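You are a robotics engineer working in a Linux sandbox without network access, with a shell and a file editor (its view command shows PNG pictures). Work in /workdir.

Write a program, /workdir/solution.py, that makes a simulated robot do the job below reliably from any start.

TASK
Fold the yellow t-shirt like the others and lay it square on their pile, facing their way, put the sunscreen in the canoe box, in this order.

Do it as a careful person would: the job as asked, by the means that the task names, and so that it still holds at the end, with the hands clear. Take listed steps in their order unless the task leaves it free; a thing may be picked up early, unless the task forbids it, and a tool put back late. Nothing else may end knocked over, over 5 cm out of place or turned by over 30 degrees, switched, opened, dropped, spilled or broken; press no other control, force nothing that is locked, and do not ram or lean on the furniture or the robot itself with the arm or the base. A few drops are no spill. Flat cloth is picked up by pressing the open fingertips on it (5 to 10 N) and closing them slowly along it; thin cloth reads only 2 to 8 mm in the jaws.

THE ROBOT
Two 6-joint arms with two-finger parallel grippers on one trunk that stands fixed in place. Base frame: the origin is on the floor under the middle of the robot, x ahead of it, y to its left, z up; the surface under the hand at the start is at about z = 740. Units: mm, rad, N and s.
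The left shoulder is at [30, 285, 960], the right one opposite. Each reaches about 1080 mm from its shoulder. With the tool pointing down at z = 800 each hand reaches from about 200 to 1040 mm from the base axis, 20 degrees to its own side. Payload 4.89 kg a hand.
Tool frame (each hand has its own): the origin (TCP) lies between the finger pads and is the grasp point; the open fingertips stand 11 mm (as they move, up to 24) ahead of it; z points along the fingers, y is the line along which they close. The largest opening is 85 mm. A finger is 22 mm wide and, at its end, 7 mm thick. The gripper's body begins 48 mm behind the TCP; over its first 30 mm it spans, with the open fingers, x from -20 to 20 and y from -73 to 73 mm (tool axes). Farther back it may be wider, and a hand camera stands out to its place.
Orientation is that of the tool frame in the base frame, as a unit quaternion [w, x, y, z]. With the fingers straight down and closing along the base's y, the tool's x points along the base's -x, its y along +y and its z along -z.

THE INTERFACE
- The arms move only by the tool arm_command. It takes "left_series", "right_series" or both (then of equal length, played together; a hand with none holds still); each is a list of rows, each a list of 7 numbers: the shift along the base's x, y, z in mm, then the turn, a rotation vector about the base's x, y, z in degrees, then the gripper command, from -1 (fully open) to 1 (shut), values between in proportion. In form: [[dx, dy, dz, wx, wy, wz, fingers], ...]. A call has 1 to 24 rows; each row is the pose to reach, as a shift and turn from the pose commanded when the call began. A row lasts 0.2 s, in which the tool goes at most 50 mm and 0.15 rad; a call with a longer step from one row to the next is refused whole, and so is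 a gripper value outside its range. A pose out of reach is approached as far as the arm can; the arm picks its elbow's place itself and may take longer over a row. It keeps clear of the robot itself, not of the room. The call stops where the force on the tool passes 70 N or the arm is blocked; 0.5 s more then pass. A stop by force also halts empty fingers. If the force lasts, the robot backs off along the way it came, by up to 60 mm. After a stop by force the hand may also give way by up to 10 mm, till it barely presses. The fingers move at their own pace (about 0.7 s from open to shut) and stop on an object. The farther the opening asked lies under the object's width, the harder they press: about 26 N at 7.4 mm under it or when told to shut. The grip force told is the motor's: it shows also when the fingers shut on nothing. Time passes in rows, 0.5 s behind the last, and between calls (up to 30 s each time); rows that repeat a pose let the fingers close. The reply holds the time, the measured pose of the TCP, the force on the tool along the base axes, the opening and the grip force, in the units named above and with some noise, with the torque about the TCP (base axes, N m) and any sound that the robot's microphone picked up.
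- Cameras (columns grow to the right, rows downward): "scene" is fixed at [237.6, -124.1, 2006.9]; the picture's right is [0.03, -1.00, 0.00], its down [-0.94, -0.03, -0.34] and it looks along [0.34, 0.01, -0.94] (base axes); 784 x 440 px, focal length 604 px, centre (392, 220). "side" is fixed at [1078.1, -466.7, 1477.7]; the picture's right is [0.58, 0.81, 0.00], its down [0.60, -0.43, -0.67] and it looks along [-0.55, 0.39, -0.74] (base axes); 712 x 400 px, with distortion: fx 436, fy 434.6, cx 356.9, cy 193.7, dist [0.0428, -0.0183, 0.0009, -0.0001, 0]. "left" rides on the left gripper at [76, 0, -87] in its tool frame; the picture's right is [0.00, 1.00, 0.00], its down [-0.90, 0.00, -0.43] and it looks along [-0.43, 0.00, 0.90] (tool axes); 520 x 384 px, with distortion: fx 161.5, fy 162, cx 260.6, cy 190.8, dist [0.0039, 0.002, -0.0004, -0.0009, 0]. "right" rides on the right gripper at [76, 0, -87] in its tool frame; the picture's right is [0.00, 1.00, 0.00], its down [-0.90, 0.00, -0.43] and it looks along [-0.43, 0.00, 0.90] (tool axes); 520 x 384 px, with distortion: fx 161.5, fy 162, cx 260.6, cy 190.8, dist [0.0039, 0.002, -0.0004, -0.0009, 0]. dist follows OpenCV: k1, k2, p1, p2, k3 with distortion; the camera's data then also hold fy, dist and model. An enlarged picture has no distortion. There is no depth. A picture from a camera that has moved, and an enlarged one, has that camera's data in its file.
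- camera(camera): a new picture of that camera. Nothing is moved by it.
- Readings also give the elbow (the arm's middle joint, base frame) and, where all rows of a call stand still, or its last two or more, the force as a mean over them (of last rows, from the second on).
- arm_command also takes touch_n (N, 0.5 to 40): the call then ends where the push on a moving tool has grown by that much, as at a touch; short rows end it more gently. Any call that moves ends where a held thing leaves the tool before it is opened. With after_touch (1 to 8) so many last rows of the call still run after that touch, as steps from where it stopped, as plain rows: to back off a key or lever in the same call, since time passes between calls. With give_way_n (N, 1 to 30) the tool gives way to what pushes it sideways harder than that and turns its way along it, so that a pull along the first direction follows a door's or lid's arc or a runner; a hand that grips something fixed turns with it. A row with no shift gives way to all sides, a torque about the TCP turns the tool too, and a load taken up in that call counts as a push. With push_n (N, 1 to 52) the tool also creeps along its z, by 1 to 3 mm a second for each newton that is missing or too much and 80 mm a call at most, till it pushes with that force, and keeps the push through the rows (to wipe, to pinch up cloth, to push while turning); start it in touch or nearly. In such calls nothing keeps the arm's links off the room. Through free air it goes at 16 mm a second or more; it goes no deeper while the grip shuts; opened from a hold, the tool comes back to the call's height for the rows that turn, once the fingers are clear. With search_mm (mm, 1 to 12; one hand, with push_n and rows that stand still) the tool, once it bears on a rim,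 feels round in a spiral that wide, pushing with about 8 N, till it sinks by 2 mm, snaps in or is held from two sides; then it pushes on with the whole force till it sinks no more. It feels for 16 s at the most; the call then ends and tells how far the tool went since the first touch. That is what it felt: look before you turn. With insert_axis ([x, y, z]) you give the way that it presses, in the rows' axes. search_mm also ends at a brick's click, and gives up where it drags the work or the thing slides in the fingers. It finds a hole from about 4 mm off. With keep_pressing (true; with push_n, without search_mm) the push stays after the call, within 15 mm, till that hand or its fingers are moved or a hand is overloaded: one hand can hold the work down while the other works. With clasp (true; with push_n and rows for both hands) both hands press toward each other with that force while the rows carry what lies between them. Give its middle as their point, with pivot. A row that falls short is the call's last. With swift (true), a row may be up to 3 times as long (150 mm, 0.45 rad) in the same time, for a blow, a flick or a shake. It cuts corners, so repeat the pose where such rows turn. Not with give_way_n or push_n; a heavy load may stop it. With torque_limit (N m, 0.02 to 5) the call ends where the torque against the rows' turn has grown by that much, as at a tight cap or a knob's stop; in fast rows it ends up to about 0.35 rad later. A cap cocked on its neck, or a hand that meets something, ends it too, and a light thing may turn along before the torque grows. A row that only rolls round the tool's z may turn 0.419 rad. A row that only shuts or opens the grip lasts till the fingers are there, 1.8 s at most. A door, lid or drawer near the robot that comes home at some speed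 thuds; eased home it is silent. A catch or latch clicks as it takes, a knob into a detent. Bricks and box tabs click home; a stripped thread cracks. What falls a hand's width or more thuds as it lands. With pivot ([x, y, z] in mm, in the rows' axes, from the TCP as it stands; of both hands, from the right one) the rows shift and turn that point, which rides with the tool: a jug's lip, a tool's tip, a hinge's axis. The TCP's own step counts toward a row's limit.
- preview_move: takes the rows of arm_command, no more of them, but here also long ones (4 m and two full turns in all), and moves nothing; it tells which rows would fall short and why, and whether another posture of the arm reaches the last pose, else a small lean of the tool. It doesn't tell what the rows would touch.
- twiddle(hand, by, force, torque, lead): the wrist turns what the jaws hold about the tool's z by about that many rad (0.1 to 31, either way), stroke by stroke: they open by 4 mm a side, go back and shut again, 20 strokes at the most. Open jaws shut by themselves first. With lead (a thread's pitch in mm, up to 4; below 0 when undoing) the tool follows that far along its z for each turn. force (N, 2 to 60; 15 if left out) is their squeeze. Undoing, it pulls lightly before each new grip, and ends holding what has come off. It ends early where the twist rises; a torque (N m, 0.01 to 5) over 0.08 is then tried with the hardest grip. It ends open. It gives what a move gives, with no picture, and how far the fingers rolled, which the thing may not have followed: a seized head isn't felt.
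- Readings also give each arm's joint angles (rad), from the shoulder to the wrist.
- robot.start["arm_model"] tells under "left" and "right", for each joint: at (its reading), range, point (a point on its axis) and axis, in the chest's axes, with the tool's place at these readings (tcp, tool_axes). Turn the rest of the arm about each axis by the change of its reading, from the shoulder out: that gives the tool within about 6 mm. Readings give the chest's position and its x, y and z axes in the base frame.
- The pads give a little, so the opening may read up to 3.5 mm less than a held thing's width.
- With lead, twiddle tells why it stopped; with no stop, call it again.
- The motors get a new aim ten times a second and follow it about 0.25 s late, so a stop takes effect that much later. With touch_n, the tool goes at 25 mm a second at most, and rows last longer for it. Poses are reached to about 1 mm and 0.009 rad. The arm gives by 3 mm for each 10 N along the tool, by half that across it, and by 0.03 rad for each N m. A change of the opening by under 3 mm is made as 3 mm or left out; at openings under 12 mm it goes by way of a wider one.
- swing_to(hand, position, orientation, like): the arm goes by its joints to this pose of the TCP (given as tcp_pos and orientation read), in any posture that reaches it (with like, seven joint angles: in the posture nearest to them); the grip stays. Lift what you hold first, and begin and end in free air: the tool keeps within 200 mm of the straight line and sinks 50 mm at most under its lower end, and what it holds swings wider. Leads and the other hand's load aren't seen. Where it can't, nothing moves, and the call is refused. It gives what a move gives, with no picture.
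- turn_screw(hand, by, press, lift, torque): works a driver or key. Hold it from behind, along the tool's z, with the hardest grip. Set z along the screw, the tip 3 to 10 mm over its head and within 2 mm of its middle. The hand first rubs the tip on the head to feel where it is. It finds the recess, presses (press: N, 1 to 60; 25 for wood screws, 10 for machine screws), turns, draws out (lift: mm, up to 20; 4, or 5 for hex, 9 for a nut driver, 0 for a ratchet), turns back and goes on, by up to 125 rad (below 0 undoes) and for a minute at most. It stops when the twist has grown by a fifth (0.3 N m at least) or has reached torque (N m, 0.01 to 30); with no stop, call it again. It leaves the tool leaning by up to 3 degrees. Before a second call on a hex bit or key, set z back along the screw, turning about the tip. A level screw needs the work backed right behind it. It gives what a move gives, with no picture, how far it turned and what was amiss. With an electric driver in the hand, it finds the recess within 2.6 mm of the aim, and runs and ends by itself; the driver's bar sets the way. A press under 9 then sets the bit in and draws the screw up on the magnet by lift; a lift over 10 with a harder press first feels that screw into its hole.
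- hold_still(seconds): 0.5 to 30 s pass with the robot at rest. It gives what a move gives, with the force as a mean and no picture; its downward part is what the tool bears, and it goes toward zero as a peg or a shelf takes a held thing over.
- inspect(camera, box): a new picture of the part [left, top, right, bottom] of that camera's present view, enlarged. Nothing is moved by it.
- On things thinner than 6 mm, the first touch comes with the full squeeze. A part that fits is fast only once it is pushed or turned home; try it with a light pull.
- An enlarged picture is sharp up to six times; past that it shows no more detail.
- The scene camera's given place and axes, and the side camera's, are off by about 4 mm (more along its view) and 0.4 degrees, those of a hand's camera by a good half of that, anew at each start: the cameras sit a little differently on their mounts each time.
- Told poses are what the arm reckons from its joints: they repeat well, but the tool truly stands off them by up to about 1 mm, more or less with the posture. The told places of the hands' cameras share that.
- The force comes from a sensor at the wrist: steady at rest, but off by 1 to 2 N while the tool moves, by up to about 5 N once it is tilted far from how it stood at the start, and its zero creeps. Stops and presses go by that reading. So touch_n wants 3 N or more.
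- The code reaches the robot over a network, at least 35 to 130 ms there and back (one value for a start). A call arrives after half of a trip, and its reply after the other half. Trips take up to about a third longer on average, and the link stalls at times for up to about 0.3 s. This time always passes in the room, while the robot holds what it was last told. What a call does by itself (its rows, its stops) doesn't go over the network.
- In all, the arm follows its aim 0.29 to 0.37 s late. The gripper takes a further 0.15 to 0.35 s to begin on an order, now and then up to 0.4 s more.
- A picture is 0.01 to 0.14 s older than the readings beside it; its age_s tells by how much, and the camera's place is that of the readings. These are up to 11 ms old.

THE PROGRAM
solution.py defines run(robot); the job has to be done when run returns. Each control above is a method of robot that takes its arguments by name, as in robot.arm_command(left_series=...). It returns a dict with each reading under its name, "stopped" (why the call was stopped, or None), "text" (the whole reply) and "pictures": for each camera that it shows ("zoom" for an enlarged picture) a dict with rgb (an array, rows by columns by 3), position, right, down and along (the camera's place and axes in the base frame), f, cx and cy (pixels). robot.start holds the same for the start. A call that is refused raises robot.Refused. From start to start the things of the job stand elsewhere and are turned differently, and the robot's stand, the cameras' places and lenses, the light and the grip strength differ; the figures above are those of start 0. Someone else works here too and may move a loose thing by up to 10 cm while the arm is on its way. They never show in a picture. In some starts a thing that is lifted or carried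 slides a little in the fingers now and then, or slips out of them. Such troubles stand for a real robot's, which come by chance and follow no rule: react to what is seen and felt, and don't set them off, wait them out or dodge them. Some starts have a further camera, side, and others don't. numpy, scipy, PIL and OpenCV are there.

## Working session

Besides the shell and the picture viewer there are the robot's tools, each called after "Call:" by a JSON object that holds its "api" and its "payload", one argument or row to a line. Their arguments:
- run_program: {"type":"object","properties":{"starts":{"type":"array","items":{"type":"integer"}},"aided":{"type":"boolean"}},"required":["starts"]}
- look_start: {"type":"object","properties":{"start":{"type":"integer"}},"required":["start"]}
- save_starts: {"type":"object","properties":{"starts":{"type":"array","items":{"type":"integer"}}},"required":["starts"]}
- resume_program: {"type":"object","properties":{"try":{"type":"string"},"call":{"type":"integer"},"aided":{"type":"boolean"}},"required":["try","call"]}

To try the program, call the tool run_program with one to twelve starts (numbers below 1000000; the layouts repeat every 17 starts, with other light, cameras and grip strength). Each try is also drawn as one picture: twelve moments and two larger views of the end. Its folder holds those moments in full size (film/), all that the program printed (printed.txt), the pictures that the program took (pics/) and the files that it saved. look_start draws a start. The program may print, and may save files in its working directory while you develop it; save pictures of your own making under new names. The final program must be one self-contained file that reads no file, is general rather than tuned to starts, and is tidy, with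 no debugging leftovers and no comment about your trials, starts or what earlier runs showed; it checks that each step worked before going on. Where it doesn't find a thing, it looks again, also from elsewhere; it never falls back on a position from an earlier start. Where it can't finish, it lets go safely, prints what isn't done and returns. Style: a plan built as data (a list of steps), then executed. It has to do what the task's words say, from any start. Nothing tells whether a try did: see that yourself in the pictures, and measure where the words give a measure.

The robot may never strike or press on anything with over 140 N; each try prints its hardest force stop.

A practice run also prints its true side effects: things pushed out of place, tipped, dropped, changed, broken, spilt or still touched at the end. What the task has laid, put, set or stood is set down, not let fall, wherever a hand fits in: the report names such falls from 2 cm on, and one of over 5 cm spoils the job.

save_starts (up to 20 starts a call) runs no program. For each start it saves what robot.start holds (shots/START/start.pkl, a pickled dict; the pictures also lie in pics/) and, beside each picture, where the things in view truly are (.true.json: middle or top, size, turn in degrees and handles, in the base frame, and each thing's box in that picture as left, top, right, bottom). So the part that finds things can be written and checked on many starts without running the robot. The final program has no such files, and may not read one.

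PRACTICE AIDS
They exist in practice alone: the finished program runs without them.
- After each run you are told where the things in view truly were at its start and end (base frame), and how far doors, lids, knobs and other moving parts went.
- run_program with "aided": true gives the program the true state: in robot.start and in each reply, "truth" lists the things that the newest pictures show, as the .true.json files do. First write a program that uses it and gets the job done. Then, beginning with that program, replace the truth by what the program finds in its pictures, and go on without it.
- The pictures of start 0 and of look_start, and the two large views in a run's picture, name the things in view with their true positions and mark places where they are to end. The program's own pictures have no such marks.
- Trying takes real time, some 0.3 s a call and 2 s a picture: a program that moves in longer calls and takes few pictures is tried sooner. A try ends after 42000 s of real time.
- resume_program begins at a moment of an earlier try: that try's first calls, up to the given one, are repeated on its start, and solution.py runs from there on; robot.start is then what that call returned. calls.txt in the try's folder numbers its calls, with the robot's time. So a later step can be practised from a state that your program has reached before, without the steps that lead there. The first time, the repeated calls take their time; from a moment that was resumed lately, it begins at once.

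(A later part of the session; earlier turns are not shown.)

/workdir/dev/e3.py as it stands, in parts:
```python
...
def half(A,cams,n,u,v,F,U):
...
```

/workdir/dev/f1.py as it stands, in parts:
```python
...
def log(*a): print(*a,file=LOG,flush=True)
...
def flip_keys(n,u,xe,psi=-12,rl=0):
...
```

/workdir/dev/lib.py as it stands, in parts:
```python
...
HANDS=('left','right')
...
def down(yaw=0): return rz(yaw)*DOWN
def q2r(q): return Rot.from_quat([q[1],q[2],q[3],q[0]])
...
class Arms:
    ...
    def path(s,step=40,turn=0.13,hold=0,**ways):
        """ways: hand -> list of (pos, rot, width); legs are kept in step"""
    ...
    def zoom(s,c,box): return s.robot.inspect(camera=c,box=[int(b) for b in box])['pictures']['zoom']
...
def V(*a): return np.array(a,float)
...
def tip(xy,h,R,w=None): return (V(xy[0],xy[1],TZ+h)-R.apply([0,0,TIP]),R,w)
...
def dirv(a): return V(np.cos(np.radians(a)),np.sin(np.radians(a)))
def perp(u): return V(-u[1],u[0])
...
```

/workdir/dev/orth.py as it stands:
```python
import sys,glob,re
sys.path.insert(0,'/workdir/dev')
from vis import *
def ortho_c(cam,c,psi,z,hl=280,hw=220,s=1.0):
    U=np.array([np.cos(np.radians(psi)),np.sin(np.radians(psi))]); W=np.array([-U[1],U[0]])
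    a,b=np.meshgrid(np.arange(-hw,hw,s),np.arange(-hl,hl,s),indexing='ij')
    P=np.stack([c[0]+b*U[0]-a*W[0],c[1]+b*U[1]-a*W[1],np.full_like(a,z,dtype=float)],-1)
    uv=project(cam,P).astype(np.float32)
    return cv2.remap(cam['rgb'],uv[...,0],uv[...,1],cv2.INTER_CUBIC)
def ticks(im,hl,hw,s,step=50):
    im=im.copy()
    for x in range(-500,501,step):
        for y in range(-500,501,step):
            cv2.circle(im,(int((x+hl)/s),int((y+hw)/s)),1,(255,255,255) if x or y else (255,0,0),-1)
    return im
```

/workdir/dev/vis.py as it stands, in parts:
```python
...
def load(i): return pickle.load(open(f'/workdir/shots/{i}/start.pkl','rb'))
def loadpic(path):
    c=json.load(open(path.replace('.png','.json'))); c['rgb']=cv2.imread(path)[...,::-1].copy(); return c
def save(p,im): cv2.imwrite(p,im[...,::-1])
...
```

View /tmp/a.png

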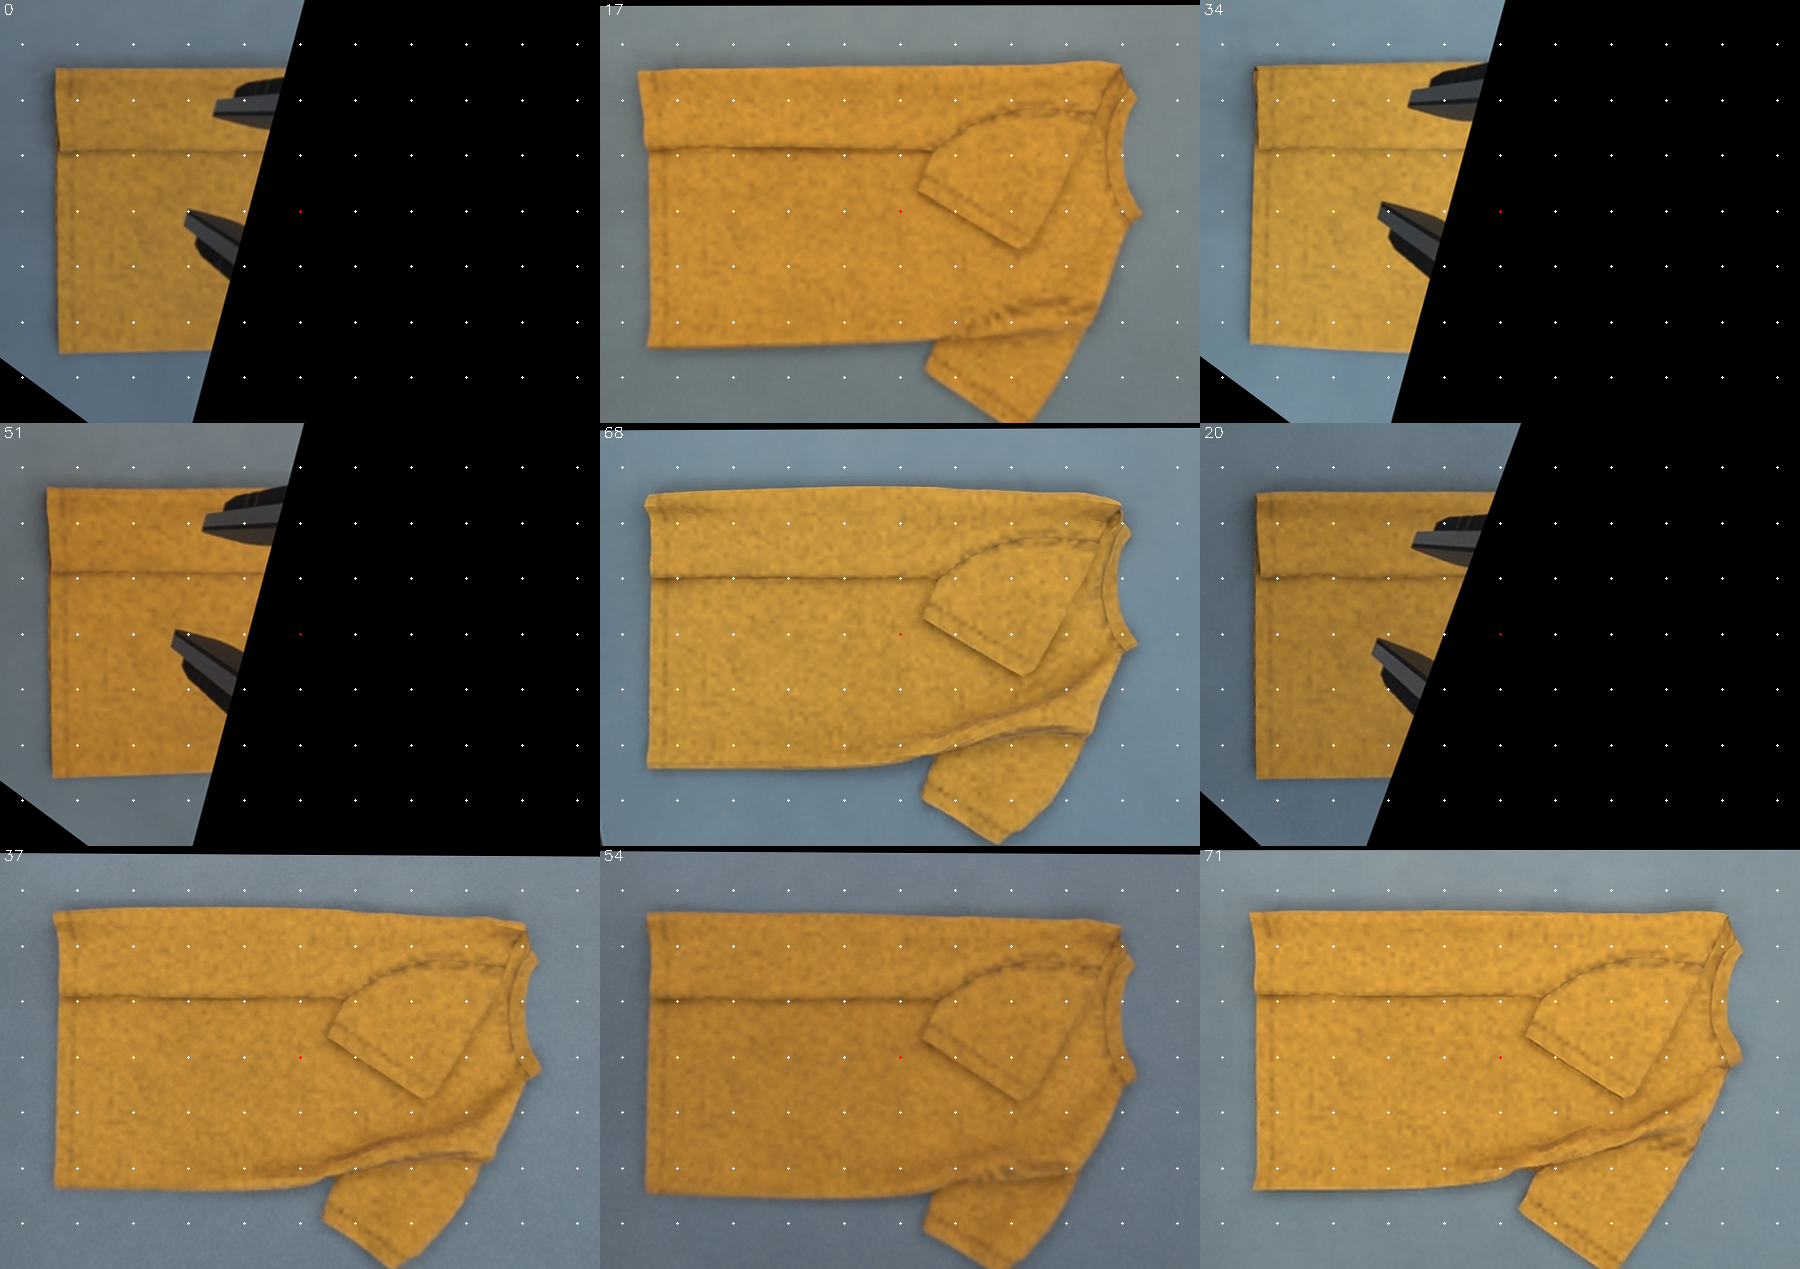

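```bash
cd /workdir; for s in 0 20; do echo == $s; grep -v "^{" runs/008_start$s/log.txt | cut -c1-150; done; sed -n 8,20p runs/008_start0/calls.txt | cut -c1-400; ls runs/008_start0/film; head -c 1500 runs/008_start0/printed.txt
```

```text
== 0
VAR a diag
pinched t=18.4  | l [932, 153, 766] F[-2, 1, 8] w4.0 g25.7 | r [545, 178, 768] F[1, 0, 7] w3.5 g10.3
lifted t=21.3  | l [848, 189, 990] F[-1, 0, 0] w4.0 g26.2 | r [476, 66, 990] F[1, 1, -1] w3.5 g10.2
turned t=28.4  | l [293, -22, 1129] F[1, 0, 0] w3.5 g25.4 | r [684, -106, 1129] F[-1, 0, -1] w3.2 g9.5
laid t=35.0  | l [365, 320, 784] F[0, 0, 0] w3.5 g25.8 | r [753, 233, 784] F[-1, -1, 0] w3.2 g9.3
released t=37.5  | l [364, 320, 854] F[-1, 0, 0] w23.7 g0.0 | r [746, 226, 852] F[0, 0, 0] w24.3 g0.0
!!! SHORT left 271 clock: 39.3 | left_tcp_pos: [401.0, 270.6, 906.2] | left_orientation: [-0.001, 0.231, 0.973, 0.001] | left_force: [-0.9, 0.5, -0.4]
!!! SHORT right 352 clock: 39.3 | left_tcp_pos: [401.0, 270.6, 906.2] | left_orientation: [-0.001, 0.231, 0.973, 0.001] | left_force: [-0.9, 0.5, -0.4
time 817.3566191196442
psi -13.357576629216494
!!! SHORT right 199 clock: 42.1 | left_tcp_pos: [331.9, 124.7, 832.3] | left_orientation: [0.0, 0.117, 0.993, -0.001] | left_force: [-0.2, 0.6, 0.2] |
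!!! SHORT left 64 clock: 42.1 | left_tcp_pos: [331.9, 124.7, 832.3] | left_orientation: [0.0, 0.117, 0.993, -0.001] | left_force: [-0.2, 0.6, 0.2] | l
pinched t=45.9  | l [335, 140, 812] F[-1, 0, 0] w0.0 g19.9 | r [726, 158, 838] F[0, 0, 0] w0.0 g21.0
== 20
VAR b cornerU
pinched t=18.3  | l [884, 189, 767] F[-2, -1, 7] w6.3 g4.8 | r [498, 146, 768] F[1, -1, 7] w2.7 g42.6
wait t=19.9  | l [884, 189, 767] F[-2, -1, 7] w6.3 g4.4 | r [498, 146, 768] F[1, -1, 7] w2.7 g42.3
regrip t=23.3  | l [884, 189, 768] F[-1, 0, 2] w3.6 g42.9 | r [498, 146, 768] F[1, -1, 7] w2.7 g42.6
lifted t=26.3  | l [823, 222, 989] F[-1, -1, 0] w3.3 g42.3 | r [476, 36, 990] F[1, 0, 0] w2.7 g43.2
turned t=33.3  | l [292, -22, 1129] F[1, 0, 0] w3.6 g43.6 | r [684, -106, 1129] F[-1, -1, 0] w2.7 g42.9
laid t=40.2  | l [365, 319, 784] F[1, 0, 0] w3.6 g43.3 | r [752, 233, 784] F[0, 0, 0] w2.7 g42.7
released t=42.8  | l [364, 319, 854] F[-1, 1, -1] w24.3 g0.1 | r [746, 227, 852] F[1, 0, -1] w23.7 g0.1
!!! SHORT left 271 clock: 44.6 | left_tcp_pos: [400.9, 270.6, 906.5] | left_orientation: [-0.001, 0.278, 0.961, -0.002] | left_force: [-1.0, 1.0, -0.4
!!! SHORT right 351 clock: 44.6 | left_tcp_pos: [400.9, 270.6, 906.5] | left_orientation: [-0.001, 0.278, 0.961, -0.002] | left_force: [-1.0, 1.0, -0.
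time 1002.6973295211792
psi -13.194515067054532
!!! SHORT right 203 clock: 49.4 | left_tcp_pos: [336.7, 108.8, 832.6] | left_orientation: [0.001, -0.621, 0.784, -0.001] | left_force: [-0.3, 1.0, 0.1
!!! SHORT left 65 clock: 49.4 | left_tcp_pos: [336.7, 108.8, 832.6] | left_orientation: [0.001, -0.621, 0.784, -0.001] | left_force: [-0.3, 1.0, 0.1] 
pinched t=53.1  | l [353, 104, 814] F[0, 1, 1] w0.0 g31.6 | r [725, 157, 841] F[0, -1, 0] w0.0 g33.3
8 28.5 s inspect
9 34.0 s arm_command
10 35.0 s arm_command
11 37.5 s arm_command
12 39.3 s arm_command
13 39.4 s inspect
14 41.1 s arm_command
15 42.1 s arm_command
16 43.8 s arm_command
17 45.9 s arm_command
18 46.9 s arm_command
00_0s.png
01_6s.png
02_6s.png
03_18s.png
04_27s.png
05_27s.png
06_34s.png
07_34s.png
08_39s.png
09_46s.png
10_46s.png
11_47s.png
Traceback (most recent call last):
  File "solution.py", line 237, in run
    A.go(step=22,**{h:ways[h][:4] for h in HANDS}); A.show('mid'); watch(A,cams,n-U*220,280,60)
    ~~~~^^^^^^^^^^^^^^^^^^^^^^^^^^^^^^^^^^^^^^^^^^
  File "solution.py", line 52, in go
    return s.play(s.path(step,turn,hold,**ways),**kw)
           ~~~~~~^^^^^^^^^^^^^^^^^^^^^^^^^^^^^^^^^^^^
  File "solution.py", line 152, in play
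    r=_play(s,tracks,**kw)
  File "solution.py", line 30, in play
    s.r=s.robot.arm_command(**a,**kw)
        ~~~~~~~~~~~~~~~~~~~^^^^^^^^^^
Refused: row 1 steps farther than a row can; nothing moved
```

View /workdir/runs/008_start0/film.png

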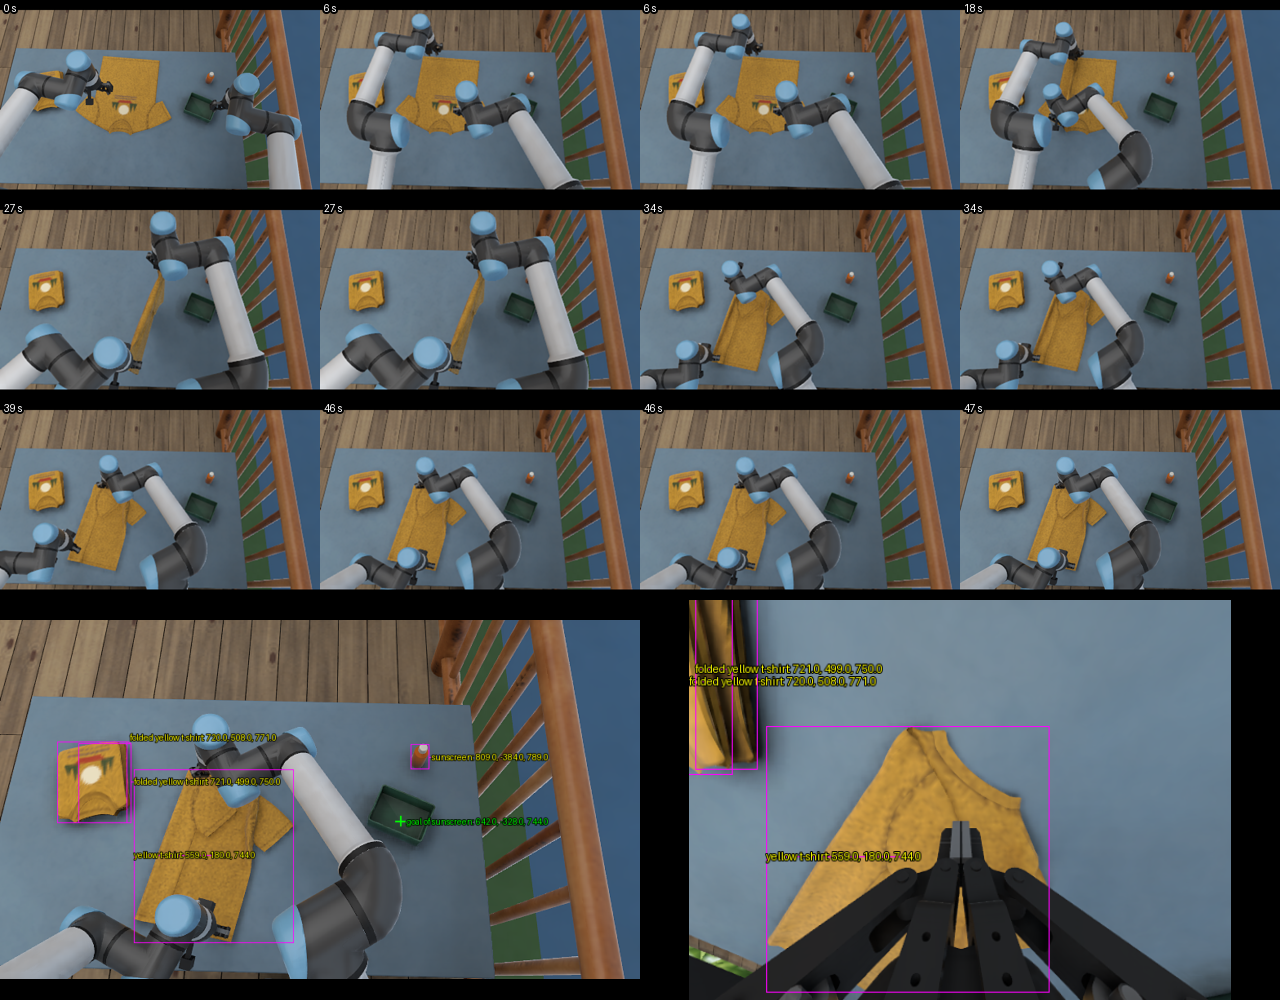

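```bash
cd /workdir; python3 - <<'E'
import sys
sys.path.insert(0,'/workdir/dev')
from orth import *
ims=[]
for s in (37,68,71,54):
    fs=sorted(glob.glob(f'/workdir/runs/008_start{s}/pics/*zoom.png'))
    C,pa=((720,508),13) if s%17==0 else ((666,519),8)
    row=[]
    for f,c,psi,z,hl,hw,k in ((fs[3],(550,200),-13,752,240,130,.7),(fs[5],(443,238),-13,768,160,130,.7),(fs[-1],C,pa,805,160,130,.7)):
        cam=loadpic(f); im=ticks(ortho_c(cam,c,psi,z,hl,hw,k),hl,hw,k)
        if z>800: cv2.rectangle(im,(int((hl-114.5)/k),int((hw-94.5)/k)),(int((hl+114.5)/k),int((hw+94.5)/k)),(255,0,255),1)
        cv2.putText(im,str(s),(3,14),0,.5,(255,255,255),1); row.append(im)
    ims.append(np.hstack(row))
save('/tmp/a.png',np.vstack(ims))
E
grep "^{" runs/008_start{37,68,71}/log.txt | sed 's/.*corners.: \(\[\[.*top_z.: [0-9.]*\).*neck.: \(\[[^]]*\]\).*/\1 \2/' | cut -c1-200; grep -o "top_z.: [0-9.]*" runs/008_start{37,68,71}/log.txt
```

```text
[[364.0, 342.0, 756.0], [308.0, 99.0, 742.0], [627.0, -19.0, 750.0], [773.0, 240.0, 752.0]], 'top_z': 767.0 [760.0, 160.0, 742.0]
[[364.0, 343.0, 755.0], [329.0, 189.0, 752.0], [726.0, 85.0, 746.0], [773.0, 240.0, 752.0]], 'top_z': 780.0 [760.0, 160.0, 742.0]
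[[362.0, 349.0, 761.0], [330.0, 187.0, 752.0], [517.0, 140.0, 745.0], [559.0, 309.0, 746.0]], 'top_z': 786.0 [339.0, 264.0, 744.0]
[[758.0, 624.0, 798.0], [574.0, 590.0, 782.0], [605.0, 409.0, 793.0], [785.0, 454.0, 786.0]], 'top_z': 826.0 [575.0, 502.0, 783.0]
[[353.0, 343.0, 746.0], [302.0, 101.0, 742.0], [651.0, -1.0, 746.0], [761.0, 246.0, 748.0]], 'top_z': 767.0 [751.0, 168.0, 742.0]
[[354.0, 343.0, 743.0], [320.0, 182.0, 743.0], [714.0, 85.0, 752.0], [760.0, 246.0, 748.0]], 'top_z': 783.0 [750.0, 168.0, 742.0]
[[349.0, 341.0, 762.0], [321.0, 168.0, 762.0], [502.0, 135.0, 757.0], [542.0, 311.0, 755.0]], 'top_z': 786.0 [325.0, 256.0, 747.0]
[[774.0, 606.0, 804.0], [622.0, 559.0, 791.0], [680.0, 370.0, 744.0], [850.0, 442.0, 787.0]], 'top_z': 824.0 [640.0, 479.0, 798.0]
[[360.0, 343.0, 752.0], [311.0, 101.0, 752.0], [618.0, -37.0, 743.0], [775.0, 248.0, 750.0]], 'top_z': 762.0 [761.0, 169.0, 742.0]
[[358.0, 341.0, 752.0], [324.0, 176.0, 748.0], [725.0, 85.0, 750.0], [773.0, 248.0, 751.0]], 'top_z': 781.0 [760.0, 170.0, 742.0]
[[361.0, 345.0, 748.0], [328.0, 155.0, 766.0], [525.0, 138.0, 748.0], [552.0, 309.0, 755.0]], 'top_z': 779.0 [327.0, 245.0, 742.0]
[[794.0, 366.0, 756.0], [597.0, 363.0, 748.0], [616.0, 169.0, 763.0], [800.0, 196.0, 747.0]], 'top_z': 777.0 [590.0, 259.0, 742.0]
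[[760.0, 606.0, 786.0], [562.0, 587.0, 805.0], [593.0, 412.0, 808.0], [771.0, 428.0, 789.0]], 'top_z': 824.0 [567.0, 508.0, 785.0]
runs/008_start37/log.txt:top_z': 767.0
runs/008_start37/log.txt:top_z': 780.0
runs/008_start37/log.txt:top_z': 786.0
runs/008_start37/log.txt:top_z': 826.0
runs/008_start68/log.txt:top_z': 767.0
runs/008_start68/log.txt:top_z': 783.0
runs/008_start68/log.txt:top_z': 786.0
runs/008_start68/log.txt:top_z': 824.0
runs/008_start71/log.txt:top_z': 762.0
runs/008_start71/log.txt:top_z': 781.0
runs/008_start71/log.txt:top_z': 779.0
runs/008_start71/log.txt:top_z': 777.0
runs/008_start71/log.txt:top_z': 824.0
```

View /tmp/a.png

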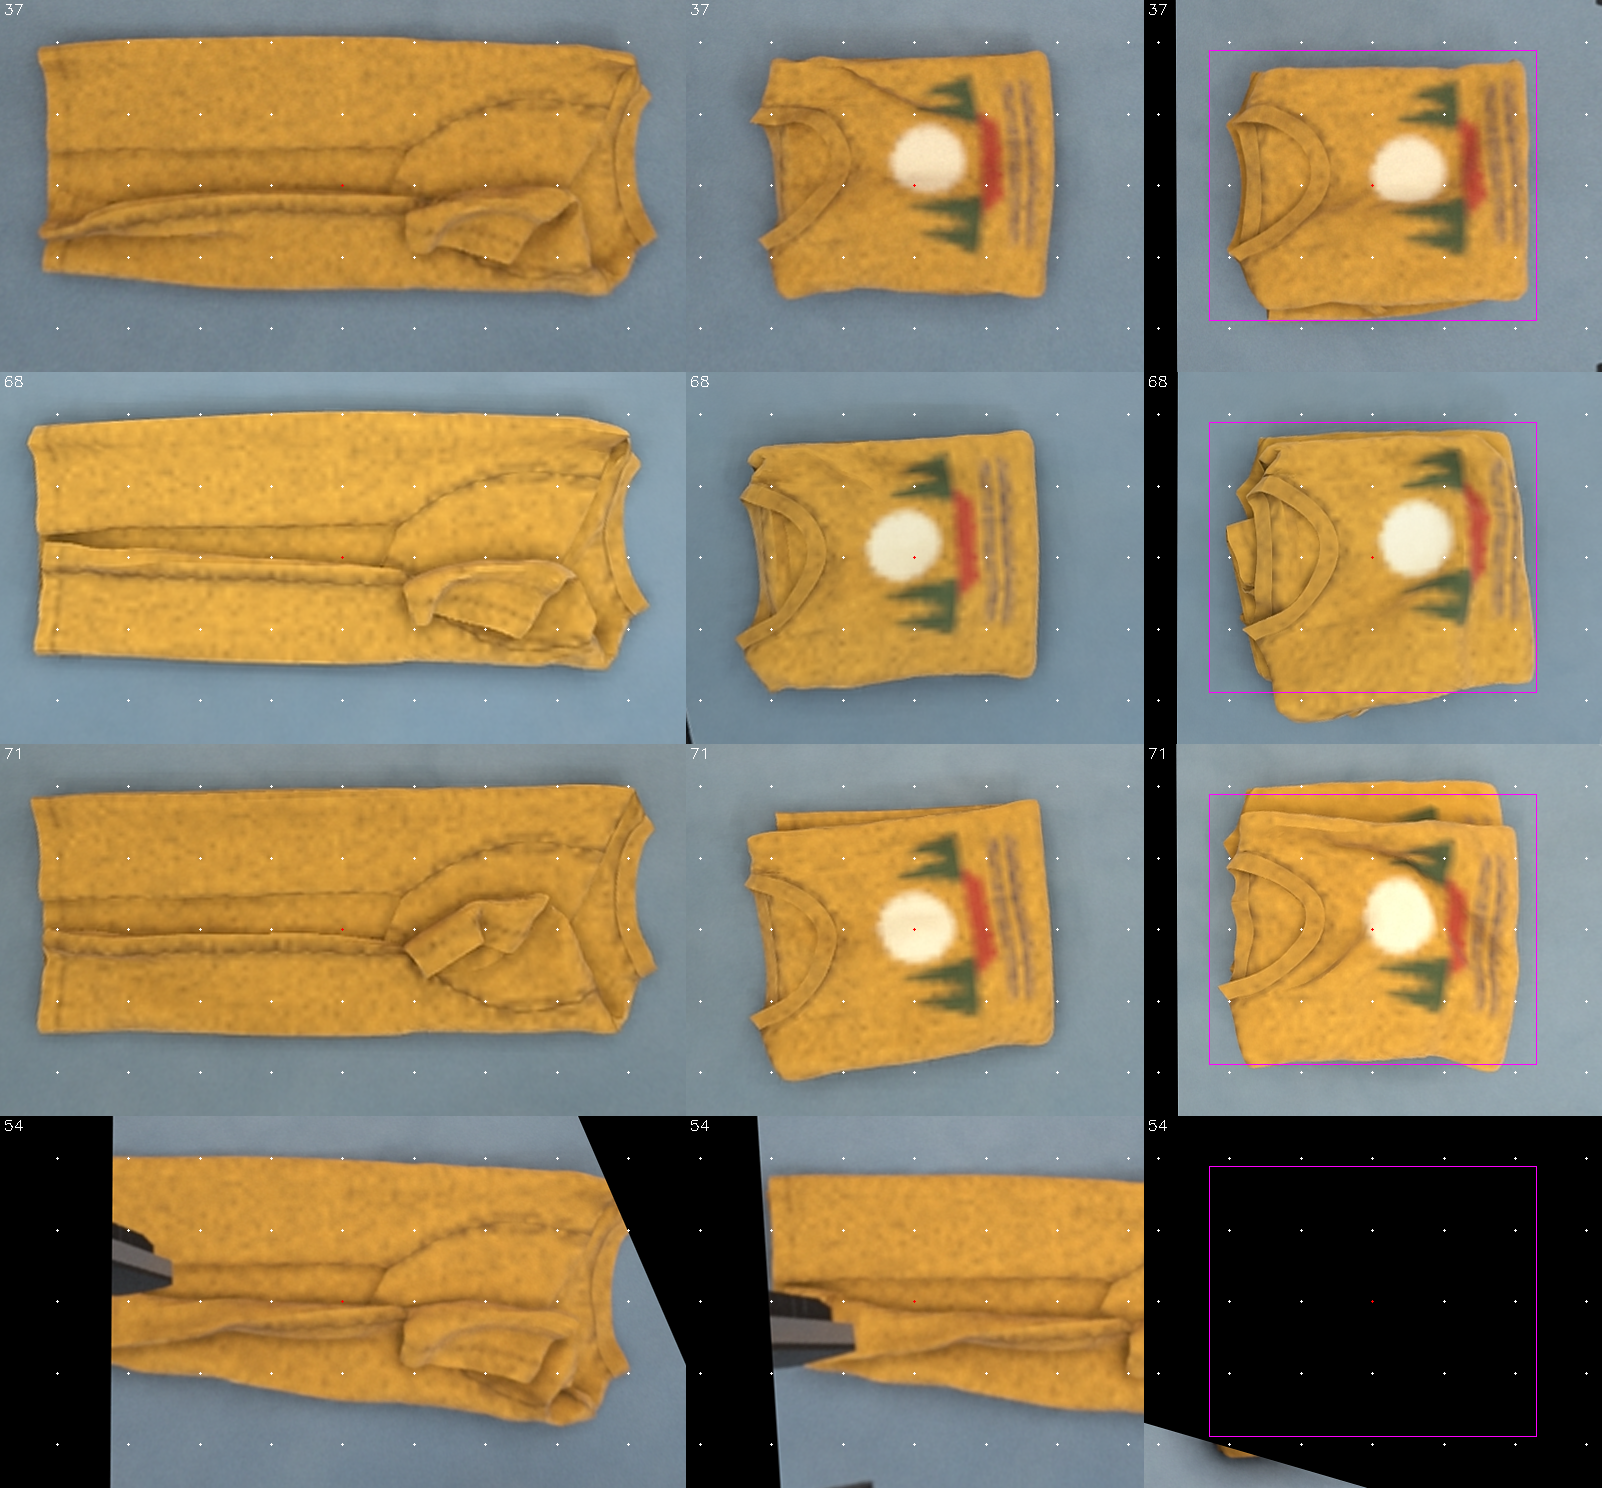

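```bash
cd /workdir
python3 - <<'E'
import pickle,numpy as np
s=pickle.load(open('shots/0/start.pkl','rb'))
print([k for k in s])
import pprint; pprint.pprint(s['arm_model'],width=170,compact=True)
print(s['text'][:1500])
E
cat dev/p2.py | head -40; cat dev/e2.py
```

```text
['stopped', 'text', 'clock', 'left_tcp_pos', 'left_orientation', 'left_force', 'left_wrist_torque', 'left_width', 'left_grasp_force', 'left_joint angles', 'left_elbow', 'right_tcp_pos', 'right_orientation', 'right_force', 'right_wrist_torque', 'right_width', 'right_grasp_force', 'right_joint angles', 'right_elbow', 'chest position', 'chest axes', 'pictures', 'arm_model']
{'left': {'at': [0.21555, 0.32742, 0.0, 1.55038, 1.87745, 1.5708, 0.21555],
          'axis': [[0.0, 0.0, -1.0], [0.2139, 0.9768, 0.0], [0.0, 0.0, 0.0], [0.2139, 0.9768, 0.0], [-0.2139, -0.9768, 0.0], [0.9768, -0.2139, -0.0003],
                   [0.0003, -0.0001, 1.0]],
          'point': [[60.0, 420.0, 0.0], [30.5, 285.2, 0.0], [30.5, 285.2, 0.0], [192.0, 383.9, 402.4], [557.0, 304.0, 284.0], [529.9, 179.9, 284.0],
                    [627.5, 158.5, 183.9]],
          'range': [[-2.96706, 2.96706], [-1.65806, 1.95477], [0.0, 0.0], [0.03491, 2.86234], [-1.15192, 4.76475], [-2.96706, 2.96706], [-3.05433, 3.05433]],
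          'slides': [False, False, False, False, False, False, False],
          'tcp': [627.5, 158.5, 41.9],
          'tool_axes': [[-1.0, 0.0001, 0.0003], [0.0001, 1.0, 0.0001], [-0.0003, 0.0001, -1.0]]},
 'right': {'at': [-0.22567, 0.02897, 0.0, 1.90433, 1.934, 1.57062, -0.22567],
           'axis': [[0.0, 0.0, 1.0], [0.2238, 0.9746, 0.0], [0.0, 0.0, 0.0], [0.2238, 0.9746, 0.0], [-0.2238, -0.9746, 0.0], [-0.9746, 0.2238, -0.0007],
                    [0.0007, 0.0001, -1.0]],
           'point': [[60.0, -420.0, 0.0], [90.9, -285.5, 0.0], [90.9, -285.5, 0.0], [73.6, -415.9, 424.8], [430.8, -498.0, 285.8], [459.2, -374.2, 285.8],
                     [556.8, -396.6, 185.9]],
           'range': [[-2.96706, 2.96706], [-1.65806, 1.95477], [0.0, 0.0], [0.03491, 2.86234], [-1.15192, 4.76475], [-2.96706, 2.96706], [-3.05433, 3.05433]],
           'slides': [False, False, False, False, False, False, False],
           'tcp': [556.9, -396.6, 43.8],
           'tool_axes': [[-1.0, 0.0001, -0.0007], [0.0001, 1.0, 0.0001], [0.0007, 0.0001, -1.0]]}}
clock: 0.0
left_tcp_pos: [627.6, 158.5, 1001.9]
left_orientation: [0.0, 0.0, 1.0, 0.0]
left_force: [0.0, 0.0, 0.0]
left_wrist_torque: [0.0, 0.0, 0.0]
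left_width: 85.1
left_grasp_force: 0.1
left_joint angles: [0.216, 0.328, 0.0, 1.55, 1.878, 1.571, 0.215]
left_elbow: [191.9, 384.0, 1362.1]
right_tcp_pos: [556.9, -396.8, 1003.9]
right_orientation: [0.0, 0.0, 1.0, 0.0]
right_force: [0.0, 0.0, 0.0]
right_wrist_torque: [0.0, 0.0, 0.0]
right_width: 85.1
right_grasp_force: 0.1
right_joint angles: [-0.225, 0.03, 0.0, 1.904, 1.934, 1.571, -0.225]
right_elbow: [74.1, -416.0, 1385.0]
chest position: [-0.0, 0.1, 959.9]
chest axes: [[1.0, 0.0, 0.0], [0.0, 1.0, 0.0], [0.0, 0.0, 1.0]]
def run(robot):
    A=Arms(robot)
    A.go(left=[tip((750,300),260,down(-90))],right=[tip((500,-50),260,down(0))])
    for n,a,xe in (((579,145),0,300),((418,130),0,200),((509,89),-4,250),((554,31),2,290),((478,52),6,220),((549,131),-3,290)):
        for rl in (0,15):
            g,ways=flip_keys(V(*n),dirv(a),xe,rl=rl)
            pv(A,f'{n} rl{rl}',**{h:[tip(g[h][0],45,g[h][1]),tip(g[h][0],0,g[h][1])]+ways[h] for h in HANDS})
def underfold(A,cams,a,b,out,near,far,H,S,drag,w):
    u=unit(b-a); R=down(ang(u))
    pinch(A,{near:(a,R),far:(b,R)},w=w)
    c=(a+b)/2-out*80
    watch(A,cams,c)
    base={near:a-u*3,far:b+u*3}
    A.go(step=25,**{h:[tip(p-out*10,30,R),tip(p-out*S,H,R)] for h,p in base.items()}); A.show('up')
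    watch(A,cams,c)
    T=lean(out,30)*R
    A.go(step=22,**{h:[tip(p-out*(S-45),H-15,R),tip(p+out*(drag-75),70,lean(out,15)*R)] for h,p in base.items()})
    watch(A,cams,c)
    A.go(step=20,**{h:[tip(p+out*(drag-20),22,T),tip(p+out*drag,12,T)] for h,p in base.items()}); A.show('down')
    watch(A,cams,c)
    release(A,HANDS,away={h:out*25 for h in HANDS})
    watch(A,cams,c); print(truth(A))
def run(robot):
    t0=time.time(); print('T0',t0)
    A=Arms(robot); P=robot.start['pictures']; cams={'side':P['side']}
    t=[t for t in robot.start['truth'] if t['name']=='yellow t-shirt'][0]
    n=V(*t['neck'][:2]); hem=(V(*t['own_corners'][0][:2])+V(*t['own_corners'][1][:2]))/2
    u=unit(hem-n); v=perp(u); R=down(ang(u))
    var=int(abs(n[0]-509)>5)
    w=(30,20)[var]
    pinch(A,{'left':(n+u*28+v*105,R),'right':(n+u*28-v*105,R)},w=w)
    n=V(320,70); u=V(1,0); v=perp(u); R=down(0)
    g={'left':n+u*28+v*105,'right':n+u*28-v*105}
    A.go(step=30,**{h:[(A.pos(h)+[-10,0,10],),tip(g[h],12,R),tip(g[h],5,R)] for h in HANDS}); A.show('dragged')
    release(A,HANDS,w=w)
    watch(A,cams,n+u*200); t=truth(A); print(t, time.time()-t0)
    n=V(*t['neck'][:2]); hem=(V(*t['own_corners'][0][:2])+V(*t['own_corners'][1][:2]))/2
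    u=unit(hem-n); v=perp(u)
    A.go(right=[tip(n+u*410-v*92,90,R)])
    underfold(A,cams,n+u*24-v*92,n+u*420-v*92,-v,'left','right',180,150,15,w)
    print(time.time()-t0)
    n=n-v*(15+w/2)
    A.go(right=[tip(n+u*420+v*92,80,R)],left=[tip(n+u*24+v*92,80,R)])
    underfold(A,cams,n+u*24+v*92,n+u*420+v*92,v,'left','right',170,140,15,w)
    A.go(right=[tip((650,-250),250,R)],left=[tip(n+u*330,270,R)],step=48)
    A.zoom('left',[110,20,410,240]); A.pic('scene'); watch(A,cams,n+u*200)
    print(time.time()-t0)
```

```bash
cd /workdir; cat > dev/kin.py <<'E'
import numpy as np
from scipy.spatial.transform import Rotation as Rot
SIDE={'left':1,'right':-1}
LIM=np.array([[-2.967,2.967],[-1.658,1.955],[.035,2.862],[-1.152,4.765],[-2.967,2.967],[-3.054,3.054]])
def ik(h,p,R):
    """joints (6), chain points; left-arm maths, right mirrored"""
    s=SIDE[h]; M=np.array([1,s,1.]); B=np.array([60,420,960.])
    X,Y,Z=(R.as_matrix().T*M); p=np.asarray(p)*M
    w2=p-242*Z-B; r=np.hypot(w2[0],w2[1])
    if r<136: return None,None,1e3
    th=np.arctan2(w2[1],w2[0])+np.arcsin(134/r)
    e=np.array([np.cos(th),np.sin(th),0]); n=np.array([-e[1],e[0],0]); k=np.array([0,0,1.])
    a=np.cross(n,Z)*-1; a/=np.linalg.norm(a)
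    w1=w2-100*a; x,z=w1@e,w1[2]; d=np.hypot(x,z)
    c=(d*d-425**2-392.2**2)/(2*425*392.2); q4=np.arccos(np.clip(c,-1,1))
    q2=np.arctan2(x,z)-np.arctan2(392.2*np.sin(q4),425+392.2*np.cos(q4))
    q5=q2+q4+np.pi/2-np.arctan2(a@e,a[2]); q5=(q5+1.3)%(2*np.pi)-1.3
    q6=np.arccos(np.clip(-Z@n,-1,1))
    q7=np.arctan2(X@np.cross(Z,a)*-1,-X@a)
    q=np.array([-th,q2,q4,q5,q6,q7])
    el=425*(np.sin(q2)*e+np.cos(q2)*k); wr=x*e+z*k
    pts=dict(sh=-138*n,e1=el-138*n,e2=el-7*n,w0=wr-7*n,w1=wr-134*n,w2=w2,fl=w2+100*Z,tcp=p-B,cam=p-B+76*X-87*Z)
    return q,{k_:(v+B)*M for k_,v in pts.items()},d
LINKS=[('sh','e1',60),('e1','e2',60),('e2','w0',48),('w0','w1',45),('w1','w2',45),('w2','fl',45),('fl','tcp',38),('fl','cam',25)]
def segd(a,b,c,d):
    t=np.linspace(0,1,25)[:,None]; P=a+(b-a)*t; u=np.clip((P-c)@(d-c)/((d-c)@(d-c)),0,1)[:,None]
    return np.linalg.norm(P-(c+(d-c)*u),axis=1).min()
def gap(A,B):
    return min((segd(A[a],A[b],B[c],B[d])-r-s,a+b+'/'+c+d) for a,b,r in LINKS for c,d,s in LINKS)
def selfgap(A,h):
    base=(np.array([60,420*SIDE[h],780.]),np.array([60,420*SIDE[h],1000.]))
    out=[(segd(A[a],A[b],A[c],A[d])-r-s,a+b+'/'+c+d) for a,b,r in LINKS[:1] for c,d,s in LINKS[3:]]
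    out+=[(segd(A[a],A[b],A[c],A[d])-r-s,a+b+'/'+c+d) for a,b,r in LINKS[2:3] for c,d,s in LINKS[5:]]
    out+=[(segd(*base,A[c],A[d])-70-s,'base/'+c+d) for c,d,s in LINKS[2:]]
    return min(out)
E
cat > /tmp/t.py <<'E'
import sys; sys.path.insert(0,'/workdir/dev')
exec(open('/workdir/dev/lib.py').read())
from kin import *
import pickle
s=pickle.load(open('/workdir/shots/0/start.pkl','rb'))
for h in HANDS: print(np.round(ik(h,s[h+'_tcp_pos'],q2r(s[h+'_orientation']))[0],3),s[h+'_joint angles'])
print(np.round(ik('left',V(409.7,323.9,835.2),q2r([0.158,0.775,0.599,0.123]))[0],3),[-0.25,-0.028,0.0,2.777,3.107,1.382])
import re
for st in (0,17,54,20):
    seen=set()
    for l in open(f'/workdir/runs/008_start{st}/log.txt'):
        m=re.search(r'left_tcp_pos: (\[.*?\]).*left_orientation: (\[.*?\])',l)
        if m and m.group(1) not in seen and len(seen)<2:
            seen.add(m.group(1)); q,P,d=ik('left',eval(m.group(1)),q2r(eval(m.group(2)))); print(st,m.group(1),np.round(q,2),round(d),selfgap(P,'left'),l[-70:-1])
E
python3 /tmp/t.py
```

```text
[ 0.216  0.327  1.551  1.878  1.571 -0.216] [0.216, 0.328, 0.0, 1.55, 1.878, 1.571, 0.215]
[-0.226  0.029  1.904  1.933  1.571  0.226] [-0.225, 0.03, 0.0, 1.904, 1.934, 1.571, -0.225]
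[-0.25  -0.03   2.777  3.105  1.381  2.041] [-0.25, -0.028, 0.0, 2.777, 3.107, 1.382]
0 [401.0, 270.6, 906.2] [ 0.05 -0.16  2.36  2.2   1.57  0.42] 311 (np.float64(68.64439970000524), 'e2w0/w2fl') force: 0.1 | left_joint angles: [0.045, -0.164, 0.0, 2.365, 2.201, 1.
0 [331.9, 124.7, 832.3] [ 0.49  0.09  2.39  2.48  1.57 -0.25] 301 (np.float64(68.64467204334326), 'e2w0/w2fl') rce: 0.2 | left_joint angles: [0.485, 0.087, 0.0, 2.391, 2.478, 1.569
17 [418.6, 103.0, 945.9] [0.44 0.05 2.05 2.09 1.58 3.06] 427 (np.float64(68.64169733961523), 'e2w0/w2fl') ce: 0.1 | left_joint angles: [0.445, 0.051, 0.0, 2.044, 2.091, 1.58, 
17 [416.6, 102.4, 945.2] [0.45 0.05 2.05 2.09 1.58 3.06] 426 (np.float64(68.64002165286612), 'e2w0/w2fl') rce: 0.0 | left_joint angles: [0.447, 0.049, 0.0, 2.049, 2.094, 1.58,
54 [470.3, 232.3, 950.8] [-0.09 -0.18  2.39  2.45  1.19 -3.06] 303 (np.float64(68.64467204334323), 'e2w0/w2fl') rce: 0.2 | left_joint angles: [-0.091, -0.176, 0.0, 2.388, 2.457, 1.1
54 [471.3, 232.9, 950.6] [-0.09 -0.17  2.39  2.46  1.19 -3.06] 303 (np.float64(68.64467204334329), 'e2w0/w2fl') ce: 0.1 | left_joint angles: [-0.093, -0.173, 0.0, 2.386, 2.457, 1.18
20 [400.9, 270.6, 906.5] [ 0.04 -0.16  2.36  2.2   1.57  0.52] 311 (np.float64(68.64467204334329), 'e2w0/w2fl') p_force: 0.1 | left_joint angles: [0.042, -0.164, 0.0, 2.363, 2.194, 
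20 [336.7, 108.8, 832.6] [ 0.52  0.12  2.35  2.48  1.57 -1.86] 315 (np.float64(68.64461108374834), 'e2w0/w2fl') _force: 0.0 | left_joint angles: [0.517, 0.12, 0.0, 2.353, 2.475, 1.5
```

```bash
cd /workdir; sed -i 's/q7=np.arctan2(X@np.cross(Z,a)\*-1,-X@a)/q7=np.arctan2(X@np.cross(Z,a),-X@a)/' dev/kin.py; cat > /tmp/t.py <<'E'
import sys,os; sys.path.insert(0,'/workdir/dev'); os.chdir('/tmp')
exec(open('/workdir/dev/lib.py').read()); exec(open('/workdir/dev/f1.py').read())
from kin import *
g,ways=flip_keys(V(509,89),dirv(-4),250,-12,15)
for k in range(len(ways['left'])):
    o={h:ik(h,*ways[h][k][:2]) for h in HANDS}
    print(k,*[(np.round(o[h][0],2).tolist(),round(o[h][2])) for h in HANDS],gap(o['left'][1],o['right'][1]))
U=dirv(-12);W=perp(U)
c=(ways['left'][-1][0][:2]+ways['right'][-1][0][:2])/2-W*150
a={'left':(V(364,320,854),ways['left'][-1][1]),'right':(V(746,226,852),ways['right'][-1][1])}
b={'left':tip(c-W*25,320,down(-102)),'right':tip(c+U*170-W*300,150,down(-12))}
print(b['right'][0])
for f in np.linspace(0,1,8):
    o={h:ik(h,a[h][0]+(b[h][0]-a[h][0])*f,Rot.from_rotvec((b[h][1]*a[h][1].inv()).as_rotvec()*f)*a[h][1]) for h in HANDS}
    print('%.2f'%f,*[(np.round(o[h][0],2).tolist(),round(o[h][2])) for h in HANDS],gap(o['left'][1],o['right'][1]))
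E
python3 /tmp/t.py; cat runs/008_start0/pics/013_zoom.json | head -c 600
```

```text
0 ([0.17, 1.22, 0.5, 1.76, 1.57, -2.91], 792) ([0.66, 0.87, 1.16, 1.83, 1.4, 0.71], 683) (np.float64(44.67856722556269), 'e1e2/w0w1')
1 ([0.13, 0.83, 0.78, 1.64, 1.59, -2.57], 756) ([0.62, 0.49, 1.29, 1.53, 1.49, 0.3], 652) (np.float64(129.86435925384862), 'e1e2/w1w2')
2 ([-0.12, 0.07, 1.44, 1.51, 1.57, -1.73], 615) ([0.45, 0.21, 1.28, 1.49, 1.57, -0.95], 656) (np.float64(293.597559113567), 'w0w1/w1w2')
3 ([0.58, -0.08, 1.62, 1.54, 1.57, 0.06], 564) ([0.16, 0.41, 1.04, 1.45, 1.57, -2.34], 709) (np.float64(248.5146607263526), 'w1w2/w0w1')
4 ([0.82, -0.03, 1.63, 1.61, 1.57, 0.73], 561) ([0.27, 0.48, 1.01, 1.49, 1.57, -2.66], 715) (np.float64(122.55336680630569), 'w2fl/e1e2')
5 ([0.74, -0.09, 1.8, 1.7, 1.57, 0.66], 510) ([0.32, 0.54, 1.01, 1.55, 1.57, -2.61], 715) (np.float64(143.19298692653211), 'w2fl/e1e2')
6 ([0.42, -0.2, 2.29, 2.09, 1.57, 0.34], 337) ([0.47, 0.87, 0.84, 1.71, 1.57, -2.46], 746) (np.float64(206.07190257677138), 'w1w2/e1e2')
7 ([0.15, -0.11, 2.53, 2.43, 1.57, 0.07], 246) ([0.55, 1.17, 0.49, 1.67, 1.57, -2.38], 793) (np.float64(236.2278663251975), 'w1w2/e1e2')
8 ([-0.04, 0.05, 2.63, 2.68, 1.57, -0.12], 209) ([0.59, 1.24, 0.55, 1.96, 1.54, -2.34], 786) (np.float64(233.42660214627085), 'w2fl/w0w1')
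9 ([-0.11, 0.07, 2.65, 2.72, 1.57, -0.2], 203) ([0.61, 1.3, 0.47, 1.97, 1.54, -2.32], 795) (np.float64(233.37032161430125), 'w2fl/w0w1')
[ 631.53953098 -198.80580723  914.        ]
0.00 ([-0.11, -0.2, 2.57, 2.37, 1.57, -0.2], 234) ([0.6, 1.19, 0.5, 1.9, 1.54, -2.32], 791) (np.float64(232.60706323023004), 'w2fl/w0w1')
0.14 ([-0.01, -0.18, 2.44, 2.26, 1.57, -0.33], 282) ([0.54, 1.0, 0.86, 2.04, 1.48, -2.83], 743) (np.float64(226.4816709514156), 'w2fl/w0w1')
0.29 ([0.08, -0.15, 2.32, 2.16, 1.57, -0.49], 330) ([0.48, 0.86, 1.08, 2.08, 1.45, 2.94], 702) (np.float64(224.1167148467468), 'w2fl/w0w1')
0.43 ([0.15, -0.11, 2.18, 2.07, 1.57, -0.66], 378) ([0.42, 0.76, 1.24, 2.08, 1.43, 2.42], 666) (np.float64(222.6421337837728), 'w2fl/w0w1')
0.57 ([0.21, -0.06, 2.05, 1.98, 1.57, -0.84], 427) ([0.35, 0.66, 1.36, 2.06, 1.44, 1.9], 635) (np.float64(207.9434376078692), 'fltcp/flcam')
0.71 ([0.27, -0.01, 1.9, 1.89, 1.57, -1.03], 476) ([0.29, 0.57, 1.48, 2.05, 1.48, 1.39], 604) (np.float64(179.6214833910574), 'fltcp/flcam')
0.86 ([0.31, 0.06, 1.75, 1.81, 1.57, -1.22], 525) ([0.22, 0.48, 1.6, 2.06, 1.53, 0.88], 571) (np.float64(191.5488981585905), 'fltcp/flcam')
1.00 ([0.36, 0.13, 1.58, 1.71, 1.57, -1.43], 575) ([0.15, 0.38, 1.72, 2.1, 1.57, 0.36], 535) (np.float64(234.15170597978363), 'fltcp/w1w2')cat: runs/008_start0/pics/013_zoom.json: No such file or directory
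```

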